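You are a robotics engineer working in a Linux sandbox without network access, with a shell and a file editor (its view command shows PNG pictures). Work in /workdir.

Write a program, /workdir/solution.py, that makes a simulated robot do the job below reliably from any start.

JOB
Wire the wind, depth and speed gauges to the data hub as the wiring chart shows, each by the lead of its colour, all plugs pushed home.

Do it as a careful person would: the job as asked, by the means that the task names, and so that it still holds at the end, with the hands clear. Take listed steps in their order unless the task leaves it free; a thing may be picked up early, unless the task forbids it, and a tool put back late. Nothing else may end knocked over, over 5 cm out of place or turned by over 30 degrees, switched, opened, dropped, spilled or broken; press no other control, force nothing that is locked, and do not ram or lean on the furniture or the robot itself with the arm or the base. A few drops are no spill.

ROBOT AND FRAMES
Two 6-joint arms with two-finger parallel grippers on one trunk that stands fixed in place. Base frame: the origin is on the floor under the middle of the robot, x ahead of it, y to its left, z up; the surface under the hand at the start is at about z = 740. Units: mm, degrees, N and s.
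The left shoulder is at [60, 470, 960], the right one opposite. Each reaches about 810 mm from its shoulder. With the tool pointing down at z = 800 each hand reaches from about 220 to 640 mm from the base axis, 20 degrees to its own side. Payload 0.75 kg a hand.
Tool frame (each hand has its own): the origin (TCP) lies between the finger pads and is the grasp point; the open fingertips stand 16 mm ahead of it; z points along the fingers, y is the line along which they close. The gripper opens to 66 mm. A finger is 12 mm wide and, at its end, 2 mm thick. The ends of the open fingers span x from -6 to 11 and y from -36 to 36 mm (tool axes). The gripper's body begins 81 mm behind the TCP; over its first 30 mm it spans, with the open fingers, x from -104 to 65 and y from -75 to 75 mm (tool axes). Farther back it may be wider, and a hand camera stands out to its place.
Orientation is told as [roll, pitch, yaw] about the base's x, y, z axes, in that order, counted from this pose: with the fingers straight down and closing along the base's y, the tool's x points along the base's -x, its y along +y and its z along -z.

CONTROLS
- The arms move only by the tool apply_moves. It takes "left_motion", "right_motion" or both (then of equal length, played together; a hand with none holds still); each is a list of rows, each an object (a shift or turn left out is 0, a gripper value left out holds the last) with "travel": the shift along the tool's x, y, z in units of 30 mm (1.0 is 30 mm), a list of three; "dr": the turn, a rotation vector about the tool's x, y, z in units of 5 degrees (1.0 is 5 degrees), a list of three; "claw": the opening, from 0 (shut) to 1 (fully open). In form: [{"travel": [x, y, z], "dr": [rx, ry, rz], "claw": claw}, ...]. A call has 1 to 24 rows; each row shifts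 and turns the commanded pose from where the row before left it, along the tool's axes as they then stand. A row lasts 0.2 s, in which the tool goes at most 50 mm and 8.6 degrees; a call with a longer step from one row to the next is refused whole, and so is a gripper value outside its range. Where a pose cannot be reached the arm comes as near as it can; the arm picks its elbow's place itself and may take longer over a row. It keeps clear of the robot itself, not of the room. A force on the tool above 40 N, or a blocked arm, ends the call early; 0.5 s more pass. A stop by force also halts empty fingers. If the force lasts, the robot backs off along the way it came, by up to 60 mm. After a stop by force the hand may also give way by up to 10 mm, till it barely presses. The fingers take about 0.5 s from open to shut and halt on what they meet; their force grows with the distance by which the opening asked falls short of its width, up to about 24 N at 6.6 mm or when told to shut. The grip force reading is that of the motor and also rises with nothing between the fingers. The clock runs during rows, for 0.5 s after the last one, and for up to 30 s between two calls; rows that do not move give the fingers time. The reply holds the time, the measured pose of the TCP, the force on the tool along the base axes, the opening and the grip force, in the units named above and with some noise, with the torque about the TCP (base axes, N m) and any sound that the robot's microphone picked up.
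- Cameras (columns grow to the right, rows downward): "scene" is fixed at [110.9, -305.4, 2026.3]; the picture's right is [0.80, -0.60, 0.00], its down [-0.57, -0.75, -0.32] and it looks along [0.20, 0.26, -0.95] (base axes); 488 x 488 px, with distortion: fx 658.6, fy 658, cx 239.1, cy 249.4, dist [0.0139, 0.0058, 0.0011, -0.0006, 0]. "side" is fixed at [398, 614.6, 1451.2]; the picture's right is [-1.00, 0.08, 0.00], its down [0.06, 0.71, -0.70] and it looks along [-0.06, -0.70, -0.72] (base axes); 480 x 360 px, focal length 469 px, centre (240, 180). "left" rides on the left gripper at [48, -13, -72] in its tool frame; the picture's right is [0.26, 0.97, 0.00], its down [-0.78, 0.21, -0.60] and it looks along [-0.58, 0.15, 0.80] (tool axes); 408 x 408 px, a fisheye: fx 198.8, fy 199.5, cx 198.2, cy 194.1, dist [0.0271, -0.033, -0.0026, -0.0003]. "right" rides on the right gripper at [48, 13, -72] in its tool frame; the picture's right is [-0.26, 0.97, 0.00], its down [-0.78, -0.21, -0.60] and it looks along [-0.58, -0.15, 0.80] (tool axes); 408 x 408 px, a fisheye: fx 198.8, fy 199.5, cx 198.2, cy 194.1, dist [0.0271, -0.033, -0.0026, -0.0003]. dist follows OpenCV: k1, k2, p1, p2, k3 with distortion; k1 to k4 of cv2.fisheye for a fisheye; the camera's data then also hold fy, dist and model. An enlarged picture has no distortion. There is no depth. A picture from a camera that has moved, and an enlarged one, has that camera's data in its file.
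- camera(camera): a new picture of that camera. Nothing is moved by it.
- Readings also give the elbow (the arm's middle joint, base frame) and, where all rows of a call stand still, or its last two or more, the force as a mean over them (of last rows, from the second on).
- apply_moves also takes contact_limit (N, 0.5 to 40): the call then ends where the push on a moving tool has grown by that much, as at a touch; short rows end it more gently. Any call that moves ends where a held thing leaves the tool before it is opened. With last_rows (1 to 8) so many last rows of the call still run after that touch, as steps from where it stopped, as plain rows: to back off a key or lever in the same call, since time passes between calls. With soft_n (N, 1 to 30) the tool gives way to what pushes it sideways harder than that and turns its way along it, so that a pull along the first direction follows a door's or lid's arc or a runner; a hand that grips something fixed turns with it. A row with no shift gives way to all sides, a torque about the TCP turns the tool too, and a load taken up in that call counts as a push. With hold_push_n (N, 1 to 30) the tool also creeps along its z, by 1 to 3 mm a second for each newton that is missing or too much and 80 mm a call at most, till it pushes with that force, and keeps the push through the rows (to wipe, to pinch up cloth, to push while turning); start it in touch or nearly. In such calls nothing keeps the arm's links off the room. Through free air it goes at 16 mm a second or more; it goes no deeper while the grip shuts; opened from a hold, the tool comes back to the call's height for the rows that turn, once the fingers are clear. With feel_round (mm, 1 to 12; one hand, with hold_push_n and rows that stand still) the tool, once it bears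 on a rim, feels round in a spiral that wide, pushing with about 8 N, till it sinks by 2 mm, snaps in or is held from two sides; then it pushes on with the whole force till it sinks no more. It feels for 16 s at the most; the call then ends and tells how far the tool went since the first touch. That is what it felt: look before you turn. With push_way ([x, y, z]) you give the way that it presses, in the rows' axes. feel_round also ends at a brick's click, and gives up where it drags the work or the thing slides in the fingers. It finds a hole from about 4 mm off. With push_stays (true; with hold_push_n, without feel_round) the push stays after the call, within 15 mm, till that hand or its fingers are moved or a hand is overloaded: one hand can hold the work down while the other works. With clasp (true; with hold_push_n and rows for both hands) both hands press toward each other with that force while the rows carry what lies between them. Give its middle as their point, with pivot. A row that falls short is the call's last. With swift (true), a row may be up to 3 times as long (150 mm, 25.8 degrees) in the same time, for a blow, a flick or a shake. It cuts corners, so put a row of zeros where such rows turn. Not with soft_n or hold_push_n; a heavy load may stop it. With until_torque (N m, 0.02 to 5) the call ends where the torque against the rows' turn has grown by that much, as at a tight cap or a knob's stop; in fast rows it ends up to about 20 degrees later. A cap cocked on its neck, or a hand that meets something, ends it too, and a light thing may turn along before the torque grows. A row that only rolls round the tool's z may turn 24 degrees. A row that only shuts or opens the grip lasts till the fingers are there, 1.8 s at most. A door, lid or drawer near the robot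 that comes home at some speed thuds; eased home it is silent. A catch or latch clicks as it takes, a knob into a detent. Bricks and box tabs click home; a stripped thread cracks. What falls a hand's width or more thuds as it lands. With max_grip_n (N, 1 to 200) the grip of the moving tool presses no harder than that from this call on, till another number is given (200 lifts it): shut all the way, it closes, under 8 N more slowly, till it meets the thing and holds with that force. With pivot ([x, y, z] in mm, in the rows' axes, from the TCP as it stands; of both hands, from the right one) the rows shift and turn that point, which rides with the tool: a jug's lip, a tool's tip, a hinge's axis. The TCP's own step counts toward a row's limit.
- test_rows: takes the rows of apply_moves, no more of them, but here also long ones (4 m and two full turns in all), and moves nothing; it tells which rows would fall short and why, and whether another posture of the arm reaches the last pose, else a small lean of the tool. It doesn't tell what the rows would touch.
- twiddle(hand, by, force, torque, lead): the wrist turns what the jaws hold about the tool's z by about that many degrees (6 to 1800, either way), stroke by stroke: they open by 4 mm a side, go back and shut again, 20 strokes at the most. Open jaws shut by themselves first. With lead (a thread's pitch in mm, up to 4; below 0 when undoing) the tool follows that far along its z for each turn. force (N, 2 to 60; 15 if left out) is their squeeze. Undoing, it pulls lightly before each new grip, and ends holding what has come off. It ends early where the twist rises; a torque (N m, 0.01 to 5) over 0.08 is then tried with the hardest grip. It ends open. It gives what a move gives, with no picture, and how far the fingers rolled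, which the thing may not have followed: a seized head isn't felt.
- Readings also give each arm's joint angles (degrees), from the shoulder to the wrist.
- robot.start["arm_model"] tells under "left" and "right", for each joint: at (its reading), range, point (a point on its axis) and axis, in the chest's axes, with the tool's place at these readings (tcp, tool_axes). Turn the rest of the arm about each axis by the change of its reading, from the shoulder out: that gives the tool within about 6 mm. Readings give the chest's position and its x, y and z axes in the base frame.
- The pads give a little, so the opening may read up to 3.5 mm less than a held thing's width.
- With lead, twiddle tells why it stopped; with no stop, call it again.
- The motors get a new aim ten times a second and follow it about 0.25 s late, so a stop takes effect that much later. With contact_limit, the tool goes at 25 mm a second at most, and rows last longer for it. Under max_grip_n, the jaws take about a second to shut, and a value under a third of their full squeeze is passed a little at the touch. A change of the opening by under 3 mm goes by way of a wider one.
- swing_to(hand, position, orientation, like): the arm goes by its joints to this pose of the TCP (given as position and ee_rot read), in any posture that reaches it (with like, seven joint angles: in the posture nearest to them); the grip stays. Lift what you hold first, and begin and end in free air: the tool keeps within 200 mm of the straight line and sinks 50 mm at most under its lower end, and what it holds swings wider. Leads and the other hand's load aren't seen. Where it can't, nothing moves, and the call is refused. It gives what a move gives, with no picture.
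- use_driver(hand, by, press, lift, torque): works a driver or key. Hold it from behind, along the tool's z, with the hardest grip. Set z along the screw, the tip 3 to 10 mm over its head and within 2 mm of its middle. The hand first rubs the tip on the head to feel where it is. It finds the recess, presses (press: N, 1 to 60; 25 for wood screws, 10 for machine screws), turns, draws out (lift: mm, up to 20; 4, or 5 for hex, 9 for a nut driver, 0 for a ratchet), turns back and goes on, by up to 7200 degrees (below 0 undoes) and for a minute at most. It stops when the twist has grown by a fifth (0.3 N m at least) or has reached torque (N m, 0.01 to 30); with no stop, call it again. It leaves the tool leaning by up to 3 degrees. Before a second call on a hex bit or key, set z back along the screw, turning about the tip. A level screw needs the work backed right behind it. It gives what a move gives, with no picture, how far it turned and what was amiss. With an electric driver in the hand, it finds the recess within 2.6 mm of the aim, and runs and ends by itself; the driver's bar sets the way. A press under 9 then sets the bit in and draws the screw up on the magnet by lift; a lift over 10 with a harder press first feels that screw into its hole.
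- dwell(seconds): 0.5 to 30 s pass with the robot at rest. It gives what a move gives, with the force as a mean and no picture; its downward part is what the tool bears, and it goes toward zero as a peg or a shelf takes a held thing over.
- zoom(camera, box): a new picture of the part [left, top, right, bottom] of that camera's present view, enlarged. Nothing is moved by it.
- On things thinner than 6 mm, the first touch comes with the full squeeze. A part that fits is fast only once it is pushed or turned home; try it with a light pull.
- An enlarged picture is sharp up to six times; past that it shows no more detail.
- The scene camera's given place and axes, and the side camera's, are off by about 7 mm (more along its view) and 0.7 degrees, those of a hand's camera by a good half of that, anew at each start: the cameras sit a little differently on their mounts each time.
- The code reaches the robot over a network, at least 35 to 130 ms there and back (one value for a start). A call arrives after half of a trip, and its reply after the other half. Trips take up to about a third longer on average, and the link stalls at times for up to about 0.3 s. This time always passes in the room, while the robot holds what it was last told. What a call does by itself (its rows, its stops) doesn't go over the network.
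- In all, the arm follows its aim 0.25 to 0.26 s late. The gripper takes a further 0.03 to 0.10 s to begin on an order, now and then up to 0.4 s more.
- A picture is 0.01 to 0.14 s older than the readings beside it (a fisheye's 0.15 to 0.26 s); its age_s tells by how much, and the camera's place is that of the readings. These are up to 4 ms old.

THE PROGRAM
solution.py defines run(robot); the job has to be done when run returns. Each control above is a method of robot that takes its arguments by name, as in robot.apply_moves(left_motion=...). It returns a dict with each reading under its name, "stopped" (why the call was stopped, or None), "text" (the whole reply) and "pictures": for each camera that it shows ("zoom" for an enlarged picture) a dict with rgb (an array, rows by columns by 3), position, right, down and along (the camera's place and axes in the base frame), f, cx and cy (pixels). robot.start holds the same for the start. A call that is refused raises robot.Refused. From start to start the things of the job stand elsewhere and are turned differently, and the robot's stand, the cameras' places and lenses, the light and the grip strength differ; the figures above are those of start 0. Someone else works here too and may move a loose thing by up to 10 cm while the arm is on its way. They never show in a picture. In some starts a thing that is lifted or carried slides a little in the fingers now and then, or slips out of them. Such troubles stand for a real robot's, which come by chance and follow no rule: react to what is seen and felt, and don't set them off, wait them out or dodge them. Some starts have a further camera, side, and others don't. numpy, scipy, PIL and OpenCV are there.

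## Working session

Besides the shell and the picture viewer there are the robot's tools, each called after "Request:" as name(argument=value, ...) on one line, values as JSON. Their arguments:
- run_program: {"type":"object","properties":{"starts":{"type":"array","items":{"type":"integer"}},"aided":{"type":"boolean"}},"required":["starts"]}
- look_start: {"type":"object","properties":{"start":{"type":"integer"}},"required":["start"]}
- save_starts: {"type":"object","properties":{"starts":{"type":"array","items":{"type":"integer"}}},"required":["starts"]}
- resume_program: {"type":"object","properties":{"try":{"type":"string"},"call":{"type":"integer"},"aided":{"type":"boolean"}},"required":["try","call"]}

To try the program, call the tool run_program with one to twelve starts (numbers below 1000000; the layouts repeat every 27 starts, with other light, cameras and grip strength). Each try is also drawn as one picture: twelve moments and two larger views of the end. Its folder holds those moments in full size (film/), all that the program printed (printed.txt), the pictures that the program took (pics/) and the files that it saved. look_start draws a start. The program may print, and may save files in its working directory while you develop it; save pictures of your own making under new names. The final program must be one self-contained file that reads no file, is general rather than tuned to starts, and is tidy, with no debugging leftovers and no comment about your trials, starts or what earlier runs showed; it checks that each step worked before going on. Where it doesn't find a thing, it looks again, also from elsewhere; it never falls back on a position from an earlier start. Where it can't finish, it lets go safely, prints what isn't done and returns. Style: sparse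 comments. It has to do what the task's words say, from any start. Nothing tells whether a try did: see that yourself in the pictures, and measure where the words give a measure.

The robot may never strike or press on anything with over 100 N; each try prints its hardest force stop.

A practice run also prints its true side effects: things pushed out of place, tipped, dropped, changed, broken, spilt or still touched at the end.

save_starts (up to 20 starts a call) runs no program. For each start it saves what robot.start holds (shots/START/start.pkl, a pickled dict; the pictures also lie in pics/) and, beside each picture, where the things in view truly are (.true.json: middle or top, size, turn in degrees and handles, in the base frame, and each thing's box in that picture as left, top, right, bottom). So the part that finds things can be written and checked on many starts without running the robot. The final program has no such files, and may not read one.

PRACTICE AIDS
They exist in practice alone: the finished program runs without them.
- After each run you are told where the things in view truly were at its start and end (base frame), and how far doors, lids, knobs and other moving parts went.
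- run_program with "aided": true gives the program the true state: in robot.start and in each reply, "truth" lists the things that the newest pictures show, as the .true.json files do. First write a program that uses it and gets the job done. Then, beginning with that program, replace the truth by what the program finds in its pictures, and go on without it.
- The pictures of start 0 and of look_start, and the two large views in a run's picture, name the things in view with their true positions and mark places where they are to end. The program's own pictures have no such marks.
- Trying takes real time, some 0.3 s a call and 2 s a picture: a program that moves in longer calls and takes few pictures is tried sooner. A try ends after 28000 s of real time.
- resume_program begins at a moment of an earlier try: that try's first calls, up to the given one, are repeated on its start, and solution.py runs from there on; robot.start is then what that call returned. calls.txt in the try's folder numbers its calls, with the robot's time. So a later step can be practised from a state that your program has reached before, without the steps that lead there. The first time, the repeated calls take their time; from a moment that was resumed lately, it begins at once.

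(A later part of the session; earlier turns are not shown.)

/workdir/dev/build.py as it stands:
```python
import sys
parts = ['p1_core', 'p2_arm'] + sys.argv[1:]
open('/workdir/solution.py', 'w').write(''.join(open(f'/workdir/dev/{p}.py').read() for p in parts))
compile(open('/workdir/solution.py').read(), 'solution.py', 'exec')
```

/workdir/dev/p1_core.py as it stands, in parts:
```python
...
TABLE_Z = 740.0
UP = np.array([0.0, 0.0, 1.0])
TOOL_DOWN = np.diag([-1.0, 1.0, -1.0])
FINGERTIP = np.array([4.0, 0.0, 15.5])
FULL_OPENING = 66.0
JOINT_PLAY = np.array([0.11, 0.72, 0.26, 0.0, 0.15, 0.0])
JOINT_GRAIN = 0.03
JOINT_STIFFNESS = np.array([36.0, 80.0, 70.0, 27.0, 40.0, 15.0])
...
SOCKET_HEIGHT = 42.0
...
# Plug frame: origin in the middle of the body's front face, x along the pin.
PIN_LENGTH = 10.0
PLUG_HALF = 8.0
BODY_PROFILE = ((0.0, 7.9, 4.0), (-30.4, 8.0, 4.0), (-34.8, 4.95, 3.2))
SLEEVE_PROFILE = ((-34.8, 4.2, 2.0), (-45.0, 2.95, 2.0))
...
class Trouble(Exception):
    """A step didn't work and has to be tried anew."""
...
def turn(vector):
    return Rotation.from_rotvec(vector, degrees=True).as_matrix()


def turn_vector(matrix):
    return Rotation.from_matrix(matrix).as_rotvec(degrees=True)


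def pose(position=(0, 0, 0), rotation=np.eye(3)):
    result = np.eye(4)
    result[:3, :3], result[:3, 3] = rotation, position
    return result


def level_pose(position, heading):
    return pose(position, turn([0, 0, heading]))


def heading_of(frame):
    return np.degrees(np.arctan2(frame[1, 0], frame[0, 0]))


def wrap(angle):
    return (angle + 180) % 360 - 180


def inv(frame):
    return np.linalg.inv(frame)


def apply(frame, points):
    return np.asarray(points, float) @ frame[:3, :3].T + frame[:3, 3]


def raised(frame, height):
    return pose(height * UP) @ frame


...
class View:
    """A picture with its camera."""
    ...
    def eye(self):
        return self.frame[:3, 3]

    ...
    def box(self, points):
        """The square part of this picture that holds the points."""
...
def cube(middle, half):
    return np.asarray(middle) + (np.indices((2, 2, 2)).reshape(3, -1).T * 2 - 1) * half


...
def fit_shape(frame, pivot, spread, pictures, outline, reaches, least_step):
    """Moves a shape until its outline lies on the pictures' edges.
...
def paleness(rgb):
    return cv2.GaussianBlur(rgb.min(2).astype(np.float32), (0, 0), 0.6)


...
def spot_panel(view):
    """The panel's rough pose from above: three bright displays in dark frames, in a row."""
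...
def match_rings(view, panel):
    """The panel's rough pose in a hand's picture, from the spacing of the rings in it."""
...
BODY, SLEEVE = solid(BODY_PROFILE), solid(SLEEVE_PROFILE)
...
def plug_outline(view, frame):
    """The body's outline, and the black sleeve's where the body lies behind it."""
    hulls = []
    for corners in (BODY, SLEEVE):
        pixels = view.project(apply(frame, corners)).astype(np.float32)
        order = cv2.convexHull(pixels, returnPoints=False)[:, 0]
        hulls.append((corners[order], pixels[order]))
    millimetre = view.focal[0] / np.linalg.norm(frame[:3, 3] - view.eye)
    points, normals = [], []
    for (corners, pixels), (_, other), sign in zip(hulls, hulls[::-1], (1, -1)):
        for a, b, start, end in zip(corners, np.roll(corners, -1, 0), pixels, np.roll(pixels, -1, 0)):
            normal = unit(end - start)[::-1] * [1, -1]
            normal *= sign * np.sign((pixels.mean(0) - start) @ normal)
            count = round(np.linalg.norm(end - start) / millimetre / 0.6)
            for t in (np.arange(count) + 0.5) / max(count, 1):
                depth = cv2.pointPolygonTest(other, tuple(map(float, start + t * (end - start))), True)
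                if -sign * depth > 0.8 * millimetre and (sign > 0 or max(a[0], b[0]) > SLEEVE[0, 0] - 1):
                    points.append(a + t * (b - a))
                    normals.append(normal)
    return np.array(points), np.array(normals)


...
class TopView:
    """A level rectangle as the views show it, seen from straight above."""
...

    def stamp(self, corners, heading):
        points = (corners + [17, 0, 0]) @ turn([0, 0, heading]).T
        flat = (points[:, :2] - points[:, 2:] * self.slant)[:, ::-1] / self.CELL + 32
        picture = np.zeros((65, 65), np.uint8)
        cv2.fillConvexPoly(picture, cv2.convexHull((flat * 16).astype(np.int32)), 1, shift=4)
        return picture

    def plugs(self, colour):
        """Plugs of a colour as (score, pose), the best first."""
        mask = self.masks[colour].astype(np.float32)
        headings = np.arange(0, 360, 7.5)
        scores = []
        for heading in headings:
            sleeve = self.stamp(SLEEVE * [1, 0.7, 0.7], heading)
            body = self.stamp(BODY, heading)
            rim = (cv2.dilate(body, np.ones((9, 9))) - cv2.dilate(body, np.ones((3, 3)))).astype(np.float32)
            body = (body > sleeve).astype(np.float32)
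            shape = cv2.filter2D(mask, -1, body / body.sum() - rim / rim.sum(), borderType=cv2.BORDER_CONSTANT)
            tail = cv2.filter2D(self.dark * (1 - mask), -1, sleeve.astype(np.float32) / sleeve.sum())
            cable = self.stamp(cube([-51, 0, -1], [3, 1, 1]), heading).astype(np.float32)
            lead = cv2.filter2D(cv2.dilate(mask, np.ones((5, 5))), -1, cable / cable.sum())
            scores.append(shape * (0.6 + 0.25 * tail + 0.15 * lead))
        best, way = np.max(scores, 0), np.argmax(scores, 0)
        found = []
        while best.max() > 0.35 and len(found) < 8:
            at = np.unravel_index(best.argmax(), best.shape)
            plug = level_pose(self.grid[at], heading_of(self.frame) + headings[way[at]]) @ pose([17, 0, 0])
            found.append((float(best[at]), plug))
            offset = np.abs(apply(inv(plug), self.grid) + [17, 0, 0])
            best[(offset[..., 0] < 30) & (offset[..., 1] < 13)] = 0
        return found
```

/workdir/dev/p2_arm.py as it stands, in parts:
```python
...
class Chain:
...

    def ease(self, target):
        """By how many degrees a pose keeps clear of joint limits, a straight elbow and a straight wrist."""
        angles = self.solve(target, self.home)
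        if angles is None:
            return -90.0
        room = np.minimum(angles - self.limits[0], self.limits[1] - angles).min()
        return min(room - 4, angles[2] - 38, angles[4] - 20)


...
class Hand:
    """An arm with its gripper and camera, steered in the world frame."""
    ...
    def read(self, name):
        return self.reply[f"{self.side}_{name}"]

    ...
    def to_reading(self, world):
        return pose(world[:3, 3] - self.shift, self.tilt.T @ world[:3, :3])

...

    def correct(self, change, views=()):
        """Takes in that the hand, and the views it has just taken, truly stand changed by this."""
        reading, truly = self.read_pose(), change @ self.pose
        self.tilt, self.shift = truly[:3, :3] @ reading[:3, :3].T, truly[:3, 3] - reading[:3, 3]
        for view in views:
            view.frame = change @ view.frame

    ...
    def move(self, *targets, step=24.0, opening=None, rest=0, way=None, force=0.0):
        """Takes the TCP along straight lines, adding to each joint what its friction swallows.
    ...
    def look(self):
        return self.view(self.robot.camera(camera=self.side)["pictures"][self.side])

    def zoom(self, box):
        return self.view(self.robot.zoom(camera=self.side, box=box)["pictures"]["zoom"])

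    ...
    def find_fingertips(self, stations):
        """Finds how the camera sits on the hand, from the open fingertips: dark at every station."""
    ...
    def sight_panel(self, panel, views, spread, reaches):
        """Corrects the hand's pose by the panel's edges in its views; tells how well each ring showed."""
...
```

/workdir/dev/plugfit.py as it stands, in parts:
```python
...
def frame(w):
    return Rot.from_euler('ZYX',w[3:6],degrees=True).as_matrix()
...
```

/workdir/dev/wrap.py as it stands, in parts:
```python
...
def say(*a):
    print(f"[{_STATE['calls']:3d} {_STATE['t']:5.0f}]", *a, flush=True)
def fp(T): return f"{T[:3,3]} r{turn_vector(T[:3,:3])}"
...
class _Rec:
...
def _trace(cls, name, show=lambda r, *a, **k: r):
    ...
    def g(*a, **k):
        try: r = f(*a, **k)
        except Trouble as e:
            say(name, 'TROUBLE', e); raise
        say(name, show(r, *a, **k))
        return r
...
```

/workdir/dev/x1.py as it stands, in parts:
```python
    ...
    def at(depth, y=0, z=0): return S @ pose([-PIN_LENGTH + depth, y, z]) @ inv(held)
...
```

```bash
cd /workdir && python3 - <<'EOF'
s=open('dev/p1_core.py').read()
s=s.replace("""                if -sign * depth > 0.8 * millimetre and (sign > 0 or max(a[0], b[0]) > SLEEVE[0, 0] - 1):""",
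"""                shown = sign > 0 or (from_behind and max(a[0], b[0]) > SLEEVE[0, 0] - 1)
                if shown and -sign * depth > 0.8 * millimetre:""")
s=s.replace("""    points, normals = [], []
    for (corners, pixels)""","""    from_behind = apply(inv(frame), view.eye)[0] < SLEEVE[0, 0]
    points, normals = [], []
    for (corners, pixels)""")
s=s.replace("PIN_LENGTH = 10.0\n","PIN_LENGTH = 10.0\nPLUG_MIDDLE = np.array([-17.0, 0.0, 0.0])\n")
s=s.replace("points = (corners + [17, 0, 0]) @","points = (corners - PLUG_MIDDLE) @")
s=s.replace("headings[way[at]]) @ pose([17, 0, 0])","headings[way[at]]) @ pose(-PLUG_MIDDLE)")
s=s.replace("self.grid) + [17, 0, 0])","self.grid) - PLUG_MIDDLE)")
open('dev/p1_core.py','w').write(s)
EOF
cat > dev/p3_job.py <<'EOF'


# ---------------------------------------------------------------- grips

def tool_pose(position, heading=0.0, pitch=0.0):
    return pose(position, turn([0, 0, heading]) @ turn([0, -pitch, 0]) @ TOOL_DOWN)


def grip_pose(pitch, heading=0.0):
    """The tool's pose in the frame of a plug that it grips from above."""
    return tool_pose([-19, 0, 1 - PLUG_HALF], heading, pitch) @ pose(-FINGERTIP)


PLUGGING_GRIPS = (grip_pose(25), grip_pose(16))
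MOVING_GRIPS = (grip_pose(15), grip_pose(0), grip_pose(25), grip_pose(0, 180), grip_pose(20, 180), grip_pose(-12))
HAND_CORNERS = np.array([[x, y, -81] for x in (-104, -20, 65) for y in (-70, 0, 70)] + [[60, 0, -60]], float)


def middle_of(plug):
    return apply(plug, PLUG_MIDDLE)


def distance(first, second):
    return np.linalg.norm(middle_of(first) - middle_of(second))


# ---------------------------------------------------------------- the job

class Job:
    def __init__(self, robot):
        self.robot = robot
        self.hands = [Hand(robot, side) for side in ("left", "right")]
        self.scene = View(robot.start["pictures"]["scene"])
        self.panel = None
        self.wiring = {}
        self.seated = set()
        self.top = None
        self.held = None

    def socket(self, y, roll=0.0):
        return self.panel @ pose([0, y, 0], turn([roll, 0, 0]))

    def open_sockets(self, colour):
        return sorted(y for y, wanted in self.wiring.items() if wanted == colour and y not in self.seated)

    def park(self, hand):
        rest = tool_pose([330, 470 * hand.sign, 1020])
        if np.linalg.norm(hand.pose[:3, 3] - rest[:3, 3]) > 40:
            hand.move(raised(hand.pose, max(TABLE_Z + 160 - hand.pose[2, 3], 0)), rest)

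    # Looking from above

    def scene_views(self, panel):
        boxes = [self.scene.box(apply(panel, cube([-110, y, 0], [200, 175, 40]))) for y in (135, -175)]
        return [View(self.robot.zoom(camera="scene", box=box)["pictures"]["zoom"]) for box in boxes]

    def find_panel(self):
        for _ in range(3):
            self.scene = View(self.robot.camera(camera="scene")["pictures"]["scene"])
            rough = spot_panel(self.scene)
            if rough is None:
                continue
            pictures = [(view, paleness(view.rgb)) for view in self.scene_views(rough)]
            panel, marks = fit_shape(rough, rough @ pose([40, -50, 50]), [8, 8, 0.01, 0.01, 0.01, 3], pictures,
                                     panel_outline, (5, 3, 2), 25)
            points = marks[0][0]
            if np.any([hits for _, hits in marks], 0)[points[:, 0] > 1].mean() > 0.5:
                return panel
        raise Trouble("the gauges aren't to be seen")

    def survey(self):
        """The loose plugs of each colour; a socket whose plug is gone counts as open again."""
        views = [self.scene] + self.scene_views(self.panel)
        floor = PLUG_HALF - SOCKET_HEIGHT
        self.top = TopView(views[1:], self.panel @ pose([-160, -20, floor]), (165, 325))
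        loose = {}
        for colour in set(self.wiring.values()):
            seated = [middle_of(self.socket(y)) for y in self.seated if self.wiring[y] == colour]
            shadows = [self.top.beneath(point, self.scene.eye) for point in seated]
            found = [plug for score, plug in self.top.plugs(colour)
                     if score > 0.42 and all(np.linalg.norm(middle_of(plug) - shadow) > 12 for shadow in shadows)]
            loose[colour] = found[:len(self.open_sockets(colour))]
        return loose

    def prepare(self, hand):
        """Ties a hand's readings to its fingertips and to the panel."""
        y = 95 if hand.sign > 0 else -137
        for back in (220, 245, 195):
            stations = [self.panel @ tool_pose([d - back, y + d, 70]) for d in (-20, 0, 20)]
            hand.move(raised(stations[0], 80), opening=FULL_OPENING)
            if hand.find_fingertips(stations):
                break
        for aside, back in ((0, 87), (-25, 110), (25, 130)):
            hand.move(self.panel @ tool_pose([-back, y + aside, 76], pitch=40), rest=3)
            view = hand.look()
            seen = match_rings(view, self.panel)
            if seen is not None:
                hand.correct(self.panel @ inv(seen), [view])
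                shares = hand.sight_panel(self.panel, [view], [8, 8, 8, 3, 3, 3], (3, 2, 1, 1))
                if sum(share > 0.6 for share in shares.values()) >= 3:
                    return
        raise Trouble(f"the {hand.side} hand doesn't see the sockets")

    # Planning

    def fits(self, hand, tool):
        """Whether a hand can stand there, clear of the panel and above what stands beside it."""
        x, y, z = apply(inv(self.panel) @ tool, HAND_CORNERS).T
        needed = np.where(x > -15, np.clip(42 + 0.5 * x, 35, 80), np.where((y < -320) | (y > 235), 24, -30))
        return bool(np.all(z > needed)) and hand.ease(tool) > 0

    def roll_for(self, hand, grip, y):
        """The least roll about the pin with which a hand reaches a socket."""
        for roll in -hand.sign * np.arange(0, 31, 5):
            if hand.ease(self.socket(y, roll) @ pose([3, 0, 0]) @ grip) > 2:
                return roll
        return None

    def takers(self, y):
        """The hands and grips that can plug into a socket, the handiest first."""
        options = [(self.roll_for(hand, grip, y), rank, hand, grip)
                   for hand in self.hands for rank, grip in enumerate(PLUGGING_GRIPS)]
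        options = sorted((o for o in options if o[0] is not None), key=lambda o: abs(o[0]) + 12 * o[1])
        return [(hand, grip) for _, _, hand, grip in options]

    def resting_places(self, colour, plug):
        """Places on the counter where a plug could be put down, the best first."""
        taken = np.any([mask for name, mask in self.top.masks.items() if name != colour], 0)
        taken |= cv2.morphologyEx(np.uint8(self.top.masks[colour]), cv2.MORPH_OPEN, np.ones((7, 7))) > 0
        taken &= np.linalg.norm(self.top.grid - middle_of(plug), axis=2) > 22
        room = cv2.distanceTransform(np.uint8(~taken), cv2.DIST_L2, 5) * self.top.CELL
        anchors = [self.socket(y) for y in self.seated if self.wiring[y] == colour]
        places = []
        for x in range(-190, -69, 15):
            for y in range(-270, 201, 15):
                for heading in range(-60, 61, 20):
                    place = self.panel @ level_pose([x, y, PLUG_HALF - SOCKET_HEIGHT], heading) @ pose(-PLUG_MIDDLE)
                    spine = apply(place, np.outer([5, -10, -20, -30, -45], [1, 0, 0]))
                    clear = (self.top.at(room, spine) + [15, 0, 0, 0, 10]).min()
                    stretch = sum(max(distance(place, anchor) - 260, 0) for anchor in anchors)
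                    turning = abs(wrap(heading_of(place) - heading_of(plug)))
                    cost = -min(clear, 40) + 0.06 * distance(place, plug) + 0.08 * abs(heading) + 0.04 * turning
                    places.append((cost + stretch, place))
        return [place for _, place in sorted(places, key=lambda entry: entry[0])]

    def plan(self, colour, plug, y):
        """A hand and grip for a plug, and where to put it down if no hand can plug it in from there."""
        takers = self.takers(y)
        for hand, grip in takers:
            if self.fits(hand, plug @ grip):
                return hand, grip, None
        givers = [(hand, grip) for grip in MOVING_GRIPS for hand in self.hands if self.fits(hand, plug @ grip)]
        for place in self.resting_places(colour, plug):
            if any(taker.near(place @ grip, 15) and self.fits(taker, place @ grip) for taker, grip in takers[:2]):
                for hand, grip in givers:
                    if hand.near(place @ grip, 0) and self.fits(hand, place @ grip):
                        return hand, grip, place
        raise Trouble(f"no hand can take the {colour} plug to its socket")

    def choose(self, loose):
        """The plug to take next, with its colour and socket."""
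        for colour in LEAD_ORDER:
            sockets = self.open_sockets(colour)
            plugs = sorted(loose[colour], key=lambda plug: apply(inv(self.panel), middle_of(plug))[1])
            if not plugs:
                continue
            if len(plugs) < len(sockets):
                pairs = [(plugs[0], min(sockets, key=lambda y: distance(plugs[0], self.socket(y))))]
            else:
                pairs = zip(plugs, sockets)
            return (colour, *max(pairs, key=lambda pair: distance(pair[0], self.socket(pair[1]))))
        raise Trouble("no loose plug is to be seen")

    # Handling

    def pick(self, hand, colour, plug, grip):
        hand.move(raised(plug @ grip, 140), raised(plug @ grip, 55), opening=APPROACH_OPENING, rest=2)
        near = TopView([hand.look()], pose(middle_of(plug)), (70, 70)).plugs(colour)
        if not near:
            raise Trouble(f"the {colour} plug isn't where it was")
        plug = max(near, key=lambda entry: entry[0] - distance(entry[1], plug) / 150)[1]
        for _ in range(3):
            if not self.fits(hand, plug @ grip):
                raise Trouble(f"the {colour} plug has moved out of reach")
            hand.move(raised(plug @ grip, 32), step=10, rest=2)
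            view = hand.zoom(hand.box(apply(plug, cube([-20, 0, 0], [32, 16, 14]))))
            seen, share = fit_plug(view, colour, plug, [4, 4, 3, 3, 3, 8], (6, 4, 2, 1, 1))
            if share < 0.45:
                raise Trouble(f"the {colour} plug isn't clearly to be seen")
            middle = middle_of(seen)
            middle[2] = max(middle[2], TABLE_Z + PLUG_HALF - 2)
            before, plug = plug, level_pose(middle, heading_of(seen)) @ pose(-PLUG_MIDDLE)
            if distance(before, plug) < 7 and abs(wrap(heading_of(before) - heading_of(plug))) < 10:
                break
        hand.move(raised(plug @ grip, 18), step=6)
        hand.move(plug @ grip, step=4)
        hand.grip(0)
        self.held = inv(grip)
        if not 13.0 < hand.width < 17.5:
            raise Trouble(f"the fingers closed to {hand.width} mm, not on the {colour} plug alone")
        hand.move(raised(hand.pose, 30), step=8, rest=2)

    def measure_held(self, hand, colour, view):
        plug, share = fit_plug(view, colour, hand.pose @ self.held, [4, 1.5, 3, 2, 8, 2], (6, 4, 2, 1, 1))
        if share < 0.45:
            raise Trouble(f"the {colour} plug isn't in the fingers as it should be")
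        self.held = inv(hand.pose) @ plug

    def carry(self, hand, goal):
        """Takes the held plug over the other leads to a pose."""
        ends = [hand.pose @ self.held, goal]
        height = TABLE_Z + SOCKET_HEIGHT + 30
        stations = [raised(end, max(height - end[2, 3], 0)) for end in ends] + [goal]
        hand.move(*[station @ inv(self.held) for station in stations], step=15, rest=2)

    def let_go(self, hand):
        hand.move(hand.pose)
        hand.grip(APPROACH_OPENING)
        away = np.cross(np.cross(hand.pose[:3, 1], UP), hand.pose[:3, 1])
        self.held = None
        hand.move(pose(55 * away) @ hand.pose, step=10)

    def put_down(self, hand, place):
        self.carry(hand, raised(place, 12))
        hand.move(place @ inv(self.held), step=4)
        self.let_go(hand)

    def pin_tip(self, hand, socket):
        """Where the held plug's pin ends, in the socket's frame."""
        return apply(inv(socket) @ hand.pose @ self.held, [PIN_LENGTH, 0, 0])

    def aim(self, socket, depth, aside=(0, 0)):
        """The tool's pose that brings the pin's end to a depth in the socket."""
        return socket @ pose([depth - PIN_LENGTH, *aside]) @ inv(self.held)

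    def sight(self, hand, colour, y, reaches):
        """Measures the socket and the held plug with the same camera; tells how well the ring showed."""
        points = np.vstack([apply(hand.pose @ self.held, cube([-20, 0, 0], [22, 11, 11])),
                            apply(self.socket(y), cube([0, 0, 0], [0, 13, 13]))])
        views = [hand.look(), hand.zoom(hand.box(points))]
        shares = hand.sight_panel(self.panel, views, [3, 3, 3, 1, 1, 1], reaches)
        self.measure_held(hand, colour, views[1])
        return shares[y]

    def enter(self, hand, socket, aside):
        """Nudges the pin into the socket's mouth."""
        hand.move(self.aim(socket, -2.5, aside), step=1.5)
        for _ in range(6):
            hand.move(self.aim(socket, 4.5, aside), step=1.0, way=socket[:3, 0])
            if self.pin_tip(hand, socket)[0] > 2.2:
                return True
        return False

    def push_home(self, hand, colour, y, socket):
        for force in (4, 9, 13, 17, 22):
            tip = self.pin_tip(hand, socket)
            if np.hypot(*tip[1:]) > 3.5:
                return False
            hand.move(self.aim(socket, max(tip[0], PIN_LENGTH), tip[1:]), step=1.0, rest=3, way=socket[:3, 0], force=force)
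            if "snap" in hand.reply["text"]:
                break
        hand.move(hand.pose, rest=2)
        self.sight(hand, colour, y, (2, 1, 1))
        return self.pin_tip(hand, socket)[0] > PIN_LENGTH - 0.8

    def plug_in(self, hand, colour, y, grip):
        socket = self.socket(y, self.roll_for(hand, grip, y))
        self.carry(hand, socket @ pose([-35 - PIN_LENGTH, 0, 0]))
        if self.sight(hand, colour, y, (5, 3, 2, 1, 1)) < 0.3:
            raise Trouble("the socket isn't clearly to be seen")
        for aside in ((0, 0), (0, -1.3), (0, 1.3), (1.3, 0), (-1.3, 0)):
            hand.move(self.aim(socket, -9), step=4, rest=2)
            self.sight(hand, colour, y, (2, 1, 1))
            if self.enter(hand, socket, aside) and self.push_home(hand, colour, y, socket):
                self.seated.add(y)
                self.let_go(hand)
                return
        raise Trouble(f"the {colour} plug doesn't go home")

    def recover(self, hand):
        """Puts down what the hand may hold and takes it out of the way."""
        if self.held is not None and hand.width > 8:
            plug = inv(self.panel) @ hand.pose @ self.held
            back = pose([min(-70 - plug[0, 3], 0), 0, 0]) if plug[2, 3] > -15 else np.eye(4)
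            place = self.panel @ back @ level_pose([*plug[:2, 3], PLUG_HALF - SOCKET_HEIGHT], heading_of(plug))
            hand.move(self.panel @ back @ plug @ inv(self.held), place @ inv(self.held), step=6)
        self.let_go(hand)

    def step(self, loose):
        colour, plug, y = self.choose(loose)
        hand, grip, place = self.plan(colour, plug, y)
        try:
            self.pick(hand, colour, plug, grip)
            if place is None:
                self.plug_in(hand, colour, y, grip)
            else:
                self.put_down(hand, place)
        except Trouble:
            self.recover(hand)
        self.park(hand)

    def run(self):
        for hand in self.hands:
            self.park(hand)
        self.panel = self.find_panel()
        self.wiring = {55.0: "yellow", -137.5: "yellow", 0.0: "blue", 137.5: "blue", -55.0: "red", -237.5: "red"}
        for hand in self.hands:
            self.prepare(hand)
            self.park(hand)
        for _ in range(16):
            loose = self.survey()
            if len(self.seated) == len(self.wiring):
                return
            self.step(loose)


LEAD_ORDER = ("red", "blue", "yellow")


def run(robot):
    Job(robot).run()
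EOF
python3 - <<'EOF'
s=open('/workdir/dev/p1_core.py').read()
s=s.replace("FULL_OPENING = 66.0\n","FULL_OPENING = 66.0\nAPPROACH_OPENING = 28.0\n")
s=s.replace('''    def stamp(self''','''    def at(self, picture, points):
        """A picture's values at points of the rectangle."""
        cells = apply(inv(self.frame), points)[:, :2] / self.CELL + np.array(picture.shape[:2]) / 2
        return picture[tuple(np.clip(cells, 0, np.array(picture.shape[:2]) - 1).astype(int).T)]

    def beneath(self, point, eye):
        """Where a point above the rectangle shows in it."""
        return eye + (point - eye) * (self.frame[2, 3] - eye[2]) / (point[2] - eye[2])

    def stamp(self''')
open('/workdir/dev/p1_core.py','w').write(s)
s=open('/workdir/dev/p2_arm.py').read()
s=s.replace('''    def ease(self, target):
        """By how''','''    def stretch(self, target):
        """How far the wrist's middle lies from the shoulder for a pose."""
        return np.linalg.norm(apply(target @ inv(self.tool), self.points[4]) - self.points[1])

    def ease(self, target):
        """By how''')
s=s.replace('''    def correct(self, change''','''    def near(self, target, margin):
        return self.chain.stretch(self.to_reading(target)) < 590 - margin

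    def correct(self, change''')
open('/workdir/dev/p2_arm.py','w').write(s)
EOF
cat > dev/wrap2.py <<'EOF'

_rel = lambda j, T: f"{apply(inv(j.panel), middle_of(T))} h{heading_of(T):.0f}"
_trace(Job, 'find_panel', lambda r, j: fp(r))
def _sv(r, j):
    im = np.ascontiguousarray(j.top.rgb[::-1, ::-1, ::-1])
    for c, ps in r.items():
        for p in ps:
            q = apply(inv(j.top.frame), apply(p, [[10, 0, 0], [-17, 0, 0]]))[:, :2] / j.top.CELL + np.array(im.shape[:2]) / 2
            q = (np.array(im.shape[:2]) - 1 - q)[:, ::-1].astype(int)
            cv2.line(im, tuple(map(int, q[0])), tuple(map(int, q[1])), (0, 255, 0), 1)
    cv2.imwrite(f"dbg/top{_STATE['calls']:03d}.png", im)
    return ' | '.join(c[0] + ': ' + ', '.join(_rel(j, p) for p in ps) for c, ps in sorted(r.items())) + f" seated {sorted(j.seated)}"
_trace(Job, 'survey', _sv)
def _gp(g): return f"pitch {np.degrees(np.arcsin(np.hypot(g[0,2], g[1,2]))):.0f}{' flip' if g[0,0] > 0 else ''}"
_trace(Job, 'plan', lambda r, j, c, p, y: f"{c} {_rel(j, p)} -> {y}: {r[0].side} {_gp(r[1])} " + (f"RELAY to {_rel(j, r[2])}" if r[2] is not None else f"roll {j.roll_for(r[0], r[1], y)}"))
_trace(Job, 'pick', lambda r, j, h, *a: f"width {h.width}")
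_trace(Job, 'sight', lambda r, j, h, c, y, *a: f"ring {r:.2f} tip {j.pin_tip(h, j.socket(y))} apex {apply(inv(j.held), FINGERTIP)} pitch {np.degrees(np.arcsin(j.held[2,0])):.1f} shift {h.shift} tilt {turn_vector(h.tilt)}")
_trace(Job, 'enter', lambda r, j, h, s, a: f"{r} {a} {j.pin_tip(h, s)}")
_trace(Job, 'push_home', lambda r, j, h, c, y, s: f"{r} {j.pin_tip(h, s)}")
_trace(Job, 'put_down', lambda *a: '')
_trace(Job, 'plug_in', lambda *a: '')
_trace(Job, 'recover', lambda *a: '')
_fp0 = fit_plug
def fit_plug(*a):
    r = _fp0(*a)
    if r[1] < 0.65: say('   low plug share', round(r[1], 2))
    return r
_run0 = run
def run(robot):
    robot = _Rec(robot)
    try: _run0(robot)
    finally:
        say('END'); print('.' * 5)
EOF
sed -i "/^_trace(Hand, 'sight_panel'/d" dev/wrap.py
python3 dev/build.py p3_job wrap wrap2
```

```text
(no output)
```

Request:
run_program(starts=[0])

```text
start 0: the program crashed; ended at 9 s after 11 calls; force stops 0; side effects: none; picture: runs/012_start0/film.png
truly, at the start (base frame, mm): yellow lead middle [297.0, 165.0, 744.0]; yellow plug middle [406.0, 237.0, 748.0], turned -74.0 degrees; yellow plug middle [409.0, 141.0, 748.0], turned -77.0 degrees; red lead middle [295.0, 62.0, 744.0]; red plug middle [407.0, 59.0, 748.0], turned -118.0 degrees; red plug middle [386.0, -33.0, 748.0], turned -118.0 degrees; blue lead middle [332.0, -235.0, 743.0]; blue plug middle [412.0, -157.0, 748.0], turned -58.0 degrees; blue plug middle [462.0, -238.0, 748.0], turned -58.0 degrees; scrap tray middle [320.0, 335.0, 752.0], turned -90.0 degrees; new filter element middle [500.0, 328.0, 776.0], turned -90.0 degrees; red t-shirt middle [365.0, -409.0, 767.0], its own corners (two of the hem, then the upper outer ends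) [[393.0, -422.0, 746.0], [404.0, -399.0, 746.0], [354.0, -317.0, 745.0], [458.0, -485.0, 745.0]], the middle of its top edge [351.0, -453.0, 745.0], 25% lying open; washing basket middle [488.0, -398.0, 765.0], turned -90.0 degrees; yellow t-shirt middle [593.0, -392.0, 778.0], its own corners (two of the hem, then the upper outer ends) [[610.0, -370.0, 745.0], [602.0, -421.0, 746.0], [630.0, -474.0, 745.0], [543.0, -344.0, 745.0]], the middle of its top edge [596.0, -421.0, 811.0], 18% lying open
truly, at the end (base frame, mm): yellow lead middle [297.0, 165.0, 744.0]; yellow plug middle [406.0, 237.0, 748.0], turned -74.0 degrees; yellow plug middle [409.0, 141.0, 748.0], turned -77.0 degrees; red lead middle [295.0, 62.0, 744.0]; red plug middle [407.0, 59.0, 748.0], turned -118.0 degrees; red plug middle [386.0, -33.0, 748.0], turned -118.0 degrees; blue lead middle [332.0, -235.0, 743.0]; blue plug middle [412.0, -157.0, 748.0], turned -58.0 degrees; blue plug middle [462.0, -238.0, 748.0], turned -58.0 degrees; tee bolt middle [419.0, 557.0, 807.0], turned -140.0 degrees; clogged filter element middle [305.0, 535.0, 776.0], turned -90.0 degrees; red t-shirt middle [365.0, -409.0, 767.0], its own corners (two of the hem, then the upper outer ends) [[393.0, -422.0, 746.0], [404.0, -399.0, 746.0], [354.0, -317.0, 745.0], [458.0, -485.0, 745.0]], the middle of its top edge [351.0, -453.0, 745.0], 25% lying open; scrap tray middle [320.0, 335.0, 752.0], turned -90.0 degrees; washing basket middle [488.0, -398.0, 765.0], turned -90.0 degrees; new filter element middle [500.0, 328.0, 776.0], turned -90.0 degrees; filter lid middle [520.0, 662.0, 776.0], turned -90.0 degrees
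[ 11     7] find_panel TROUBLE the gauges aren't to be seen
[ 11     7] END
.....
Traceback (most recent call last):
  File "solution.py", line 1061, in run
    try: _run0(robot)
         ~~~~~^^^^^^^
  File "solution.py", line 978, in run
    Job(robot).run()
    ~~~~~~~~~~~~~~^^
  File "solution.py", line 962, in run
    self.panel = self.find_panel()
                 ~~~~~~~~~~~~~~~^^
  File "solution.py", line 1024, in g
    try: r = f(*a, **k)
             ~^^^^^^^^^
  File "solution.py", line 726, in find_panel
    raise Trouble("the gauges aren't to be seen")
<run_path>.Trouble: the gauges aren't to be seen
```

```bash
cd /workdir/runs/012_start0 && cat printed.txt | cut -c1-260
```

```text
[ 11     7] find_panel TROUBLE the gauges aren't to be seen
[ 11     7] END
.....
Traceback (most recent call last):
  File "solution.py", line 1061, in run
    try: _run0(robot)
         ~~~~~^^^^^^^
  File "solution.py", line 978, in run
    Job(robot).run()
    ~~~~~~~~~~~~~~^^
  File "solution.py", line 962, in run
    self.panel = self.find_panel()
                 ~~~~~~~~~~~~~~~^^
  File "solution.py", line 1024, in g
    try: r = f(*a, **k)
             ~^^^^^^^^^
  File "solution.py", line 726, in find_panel
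    raise Trouble("the gauges aren't to be seen")
<run_path>.Trouble: the gauges aren't to be seen
```

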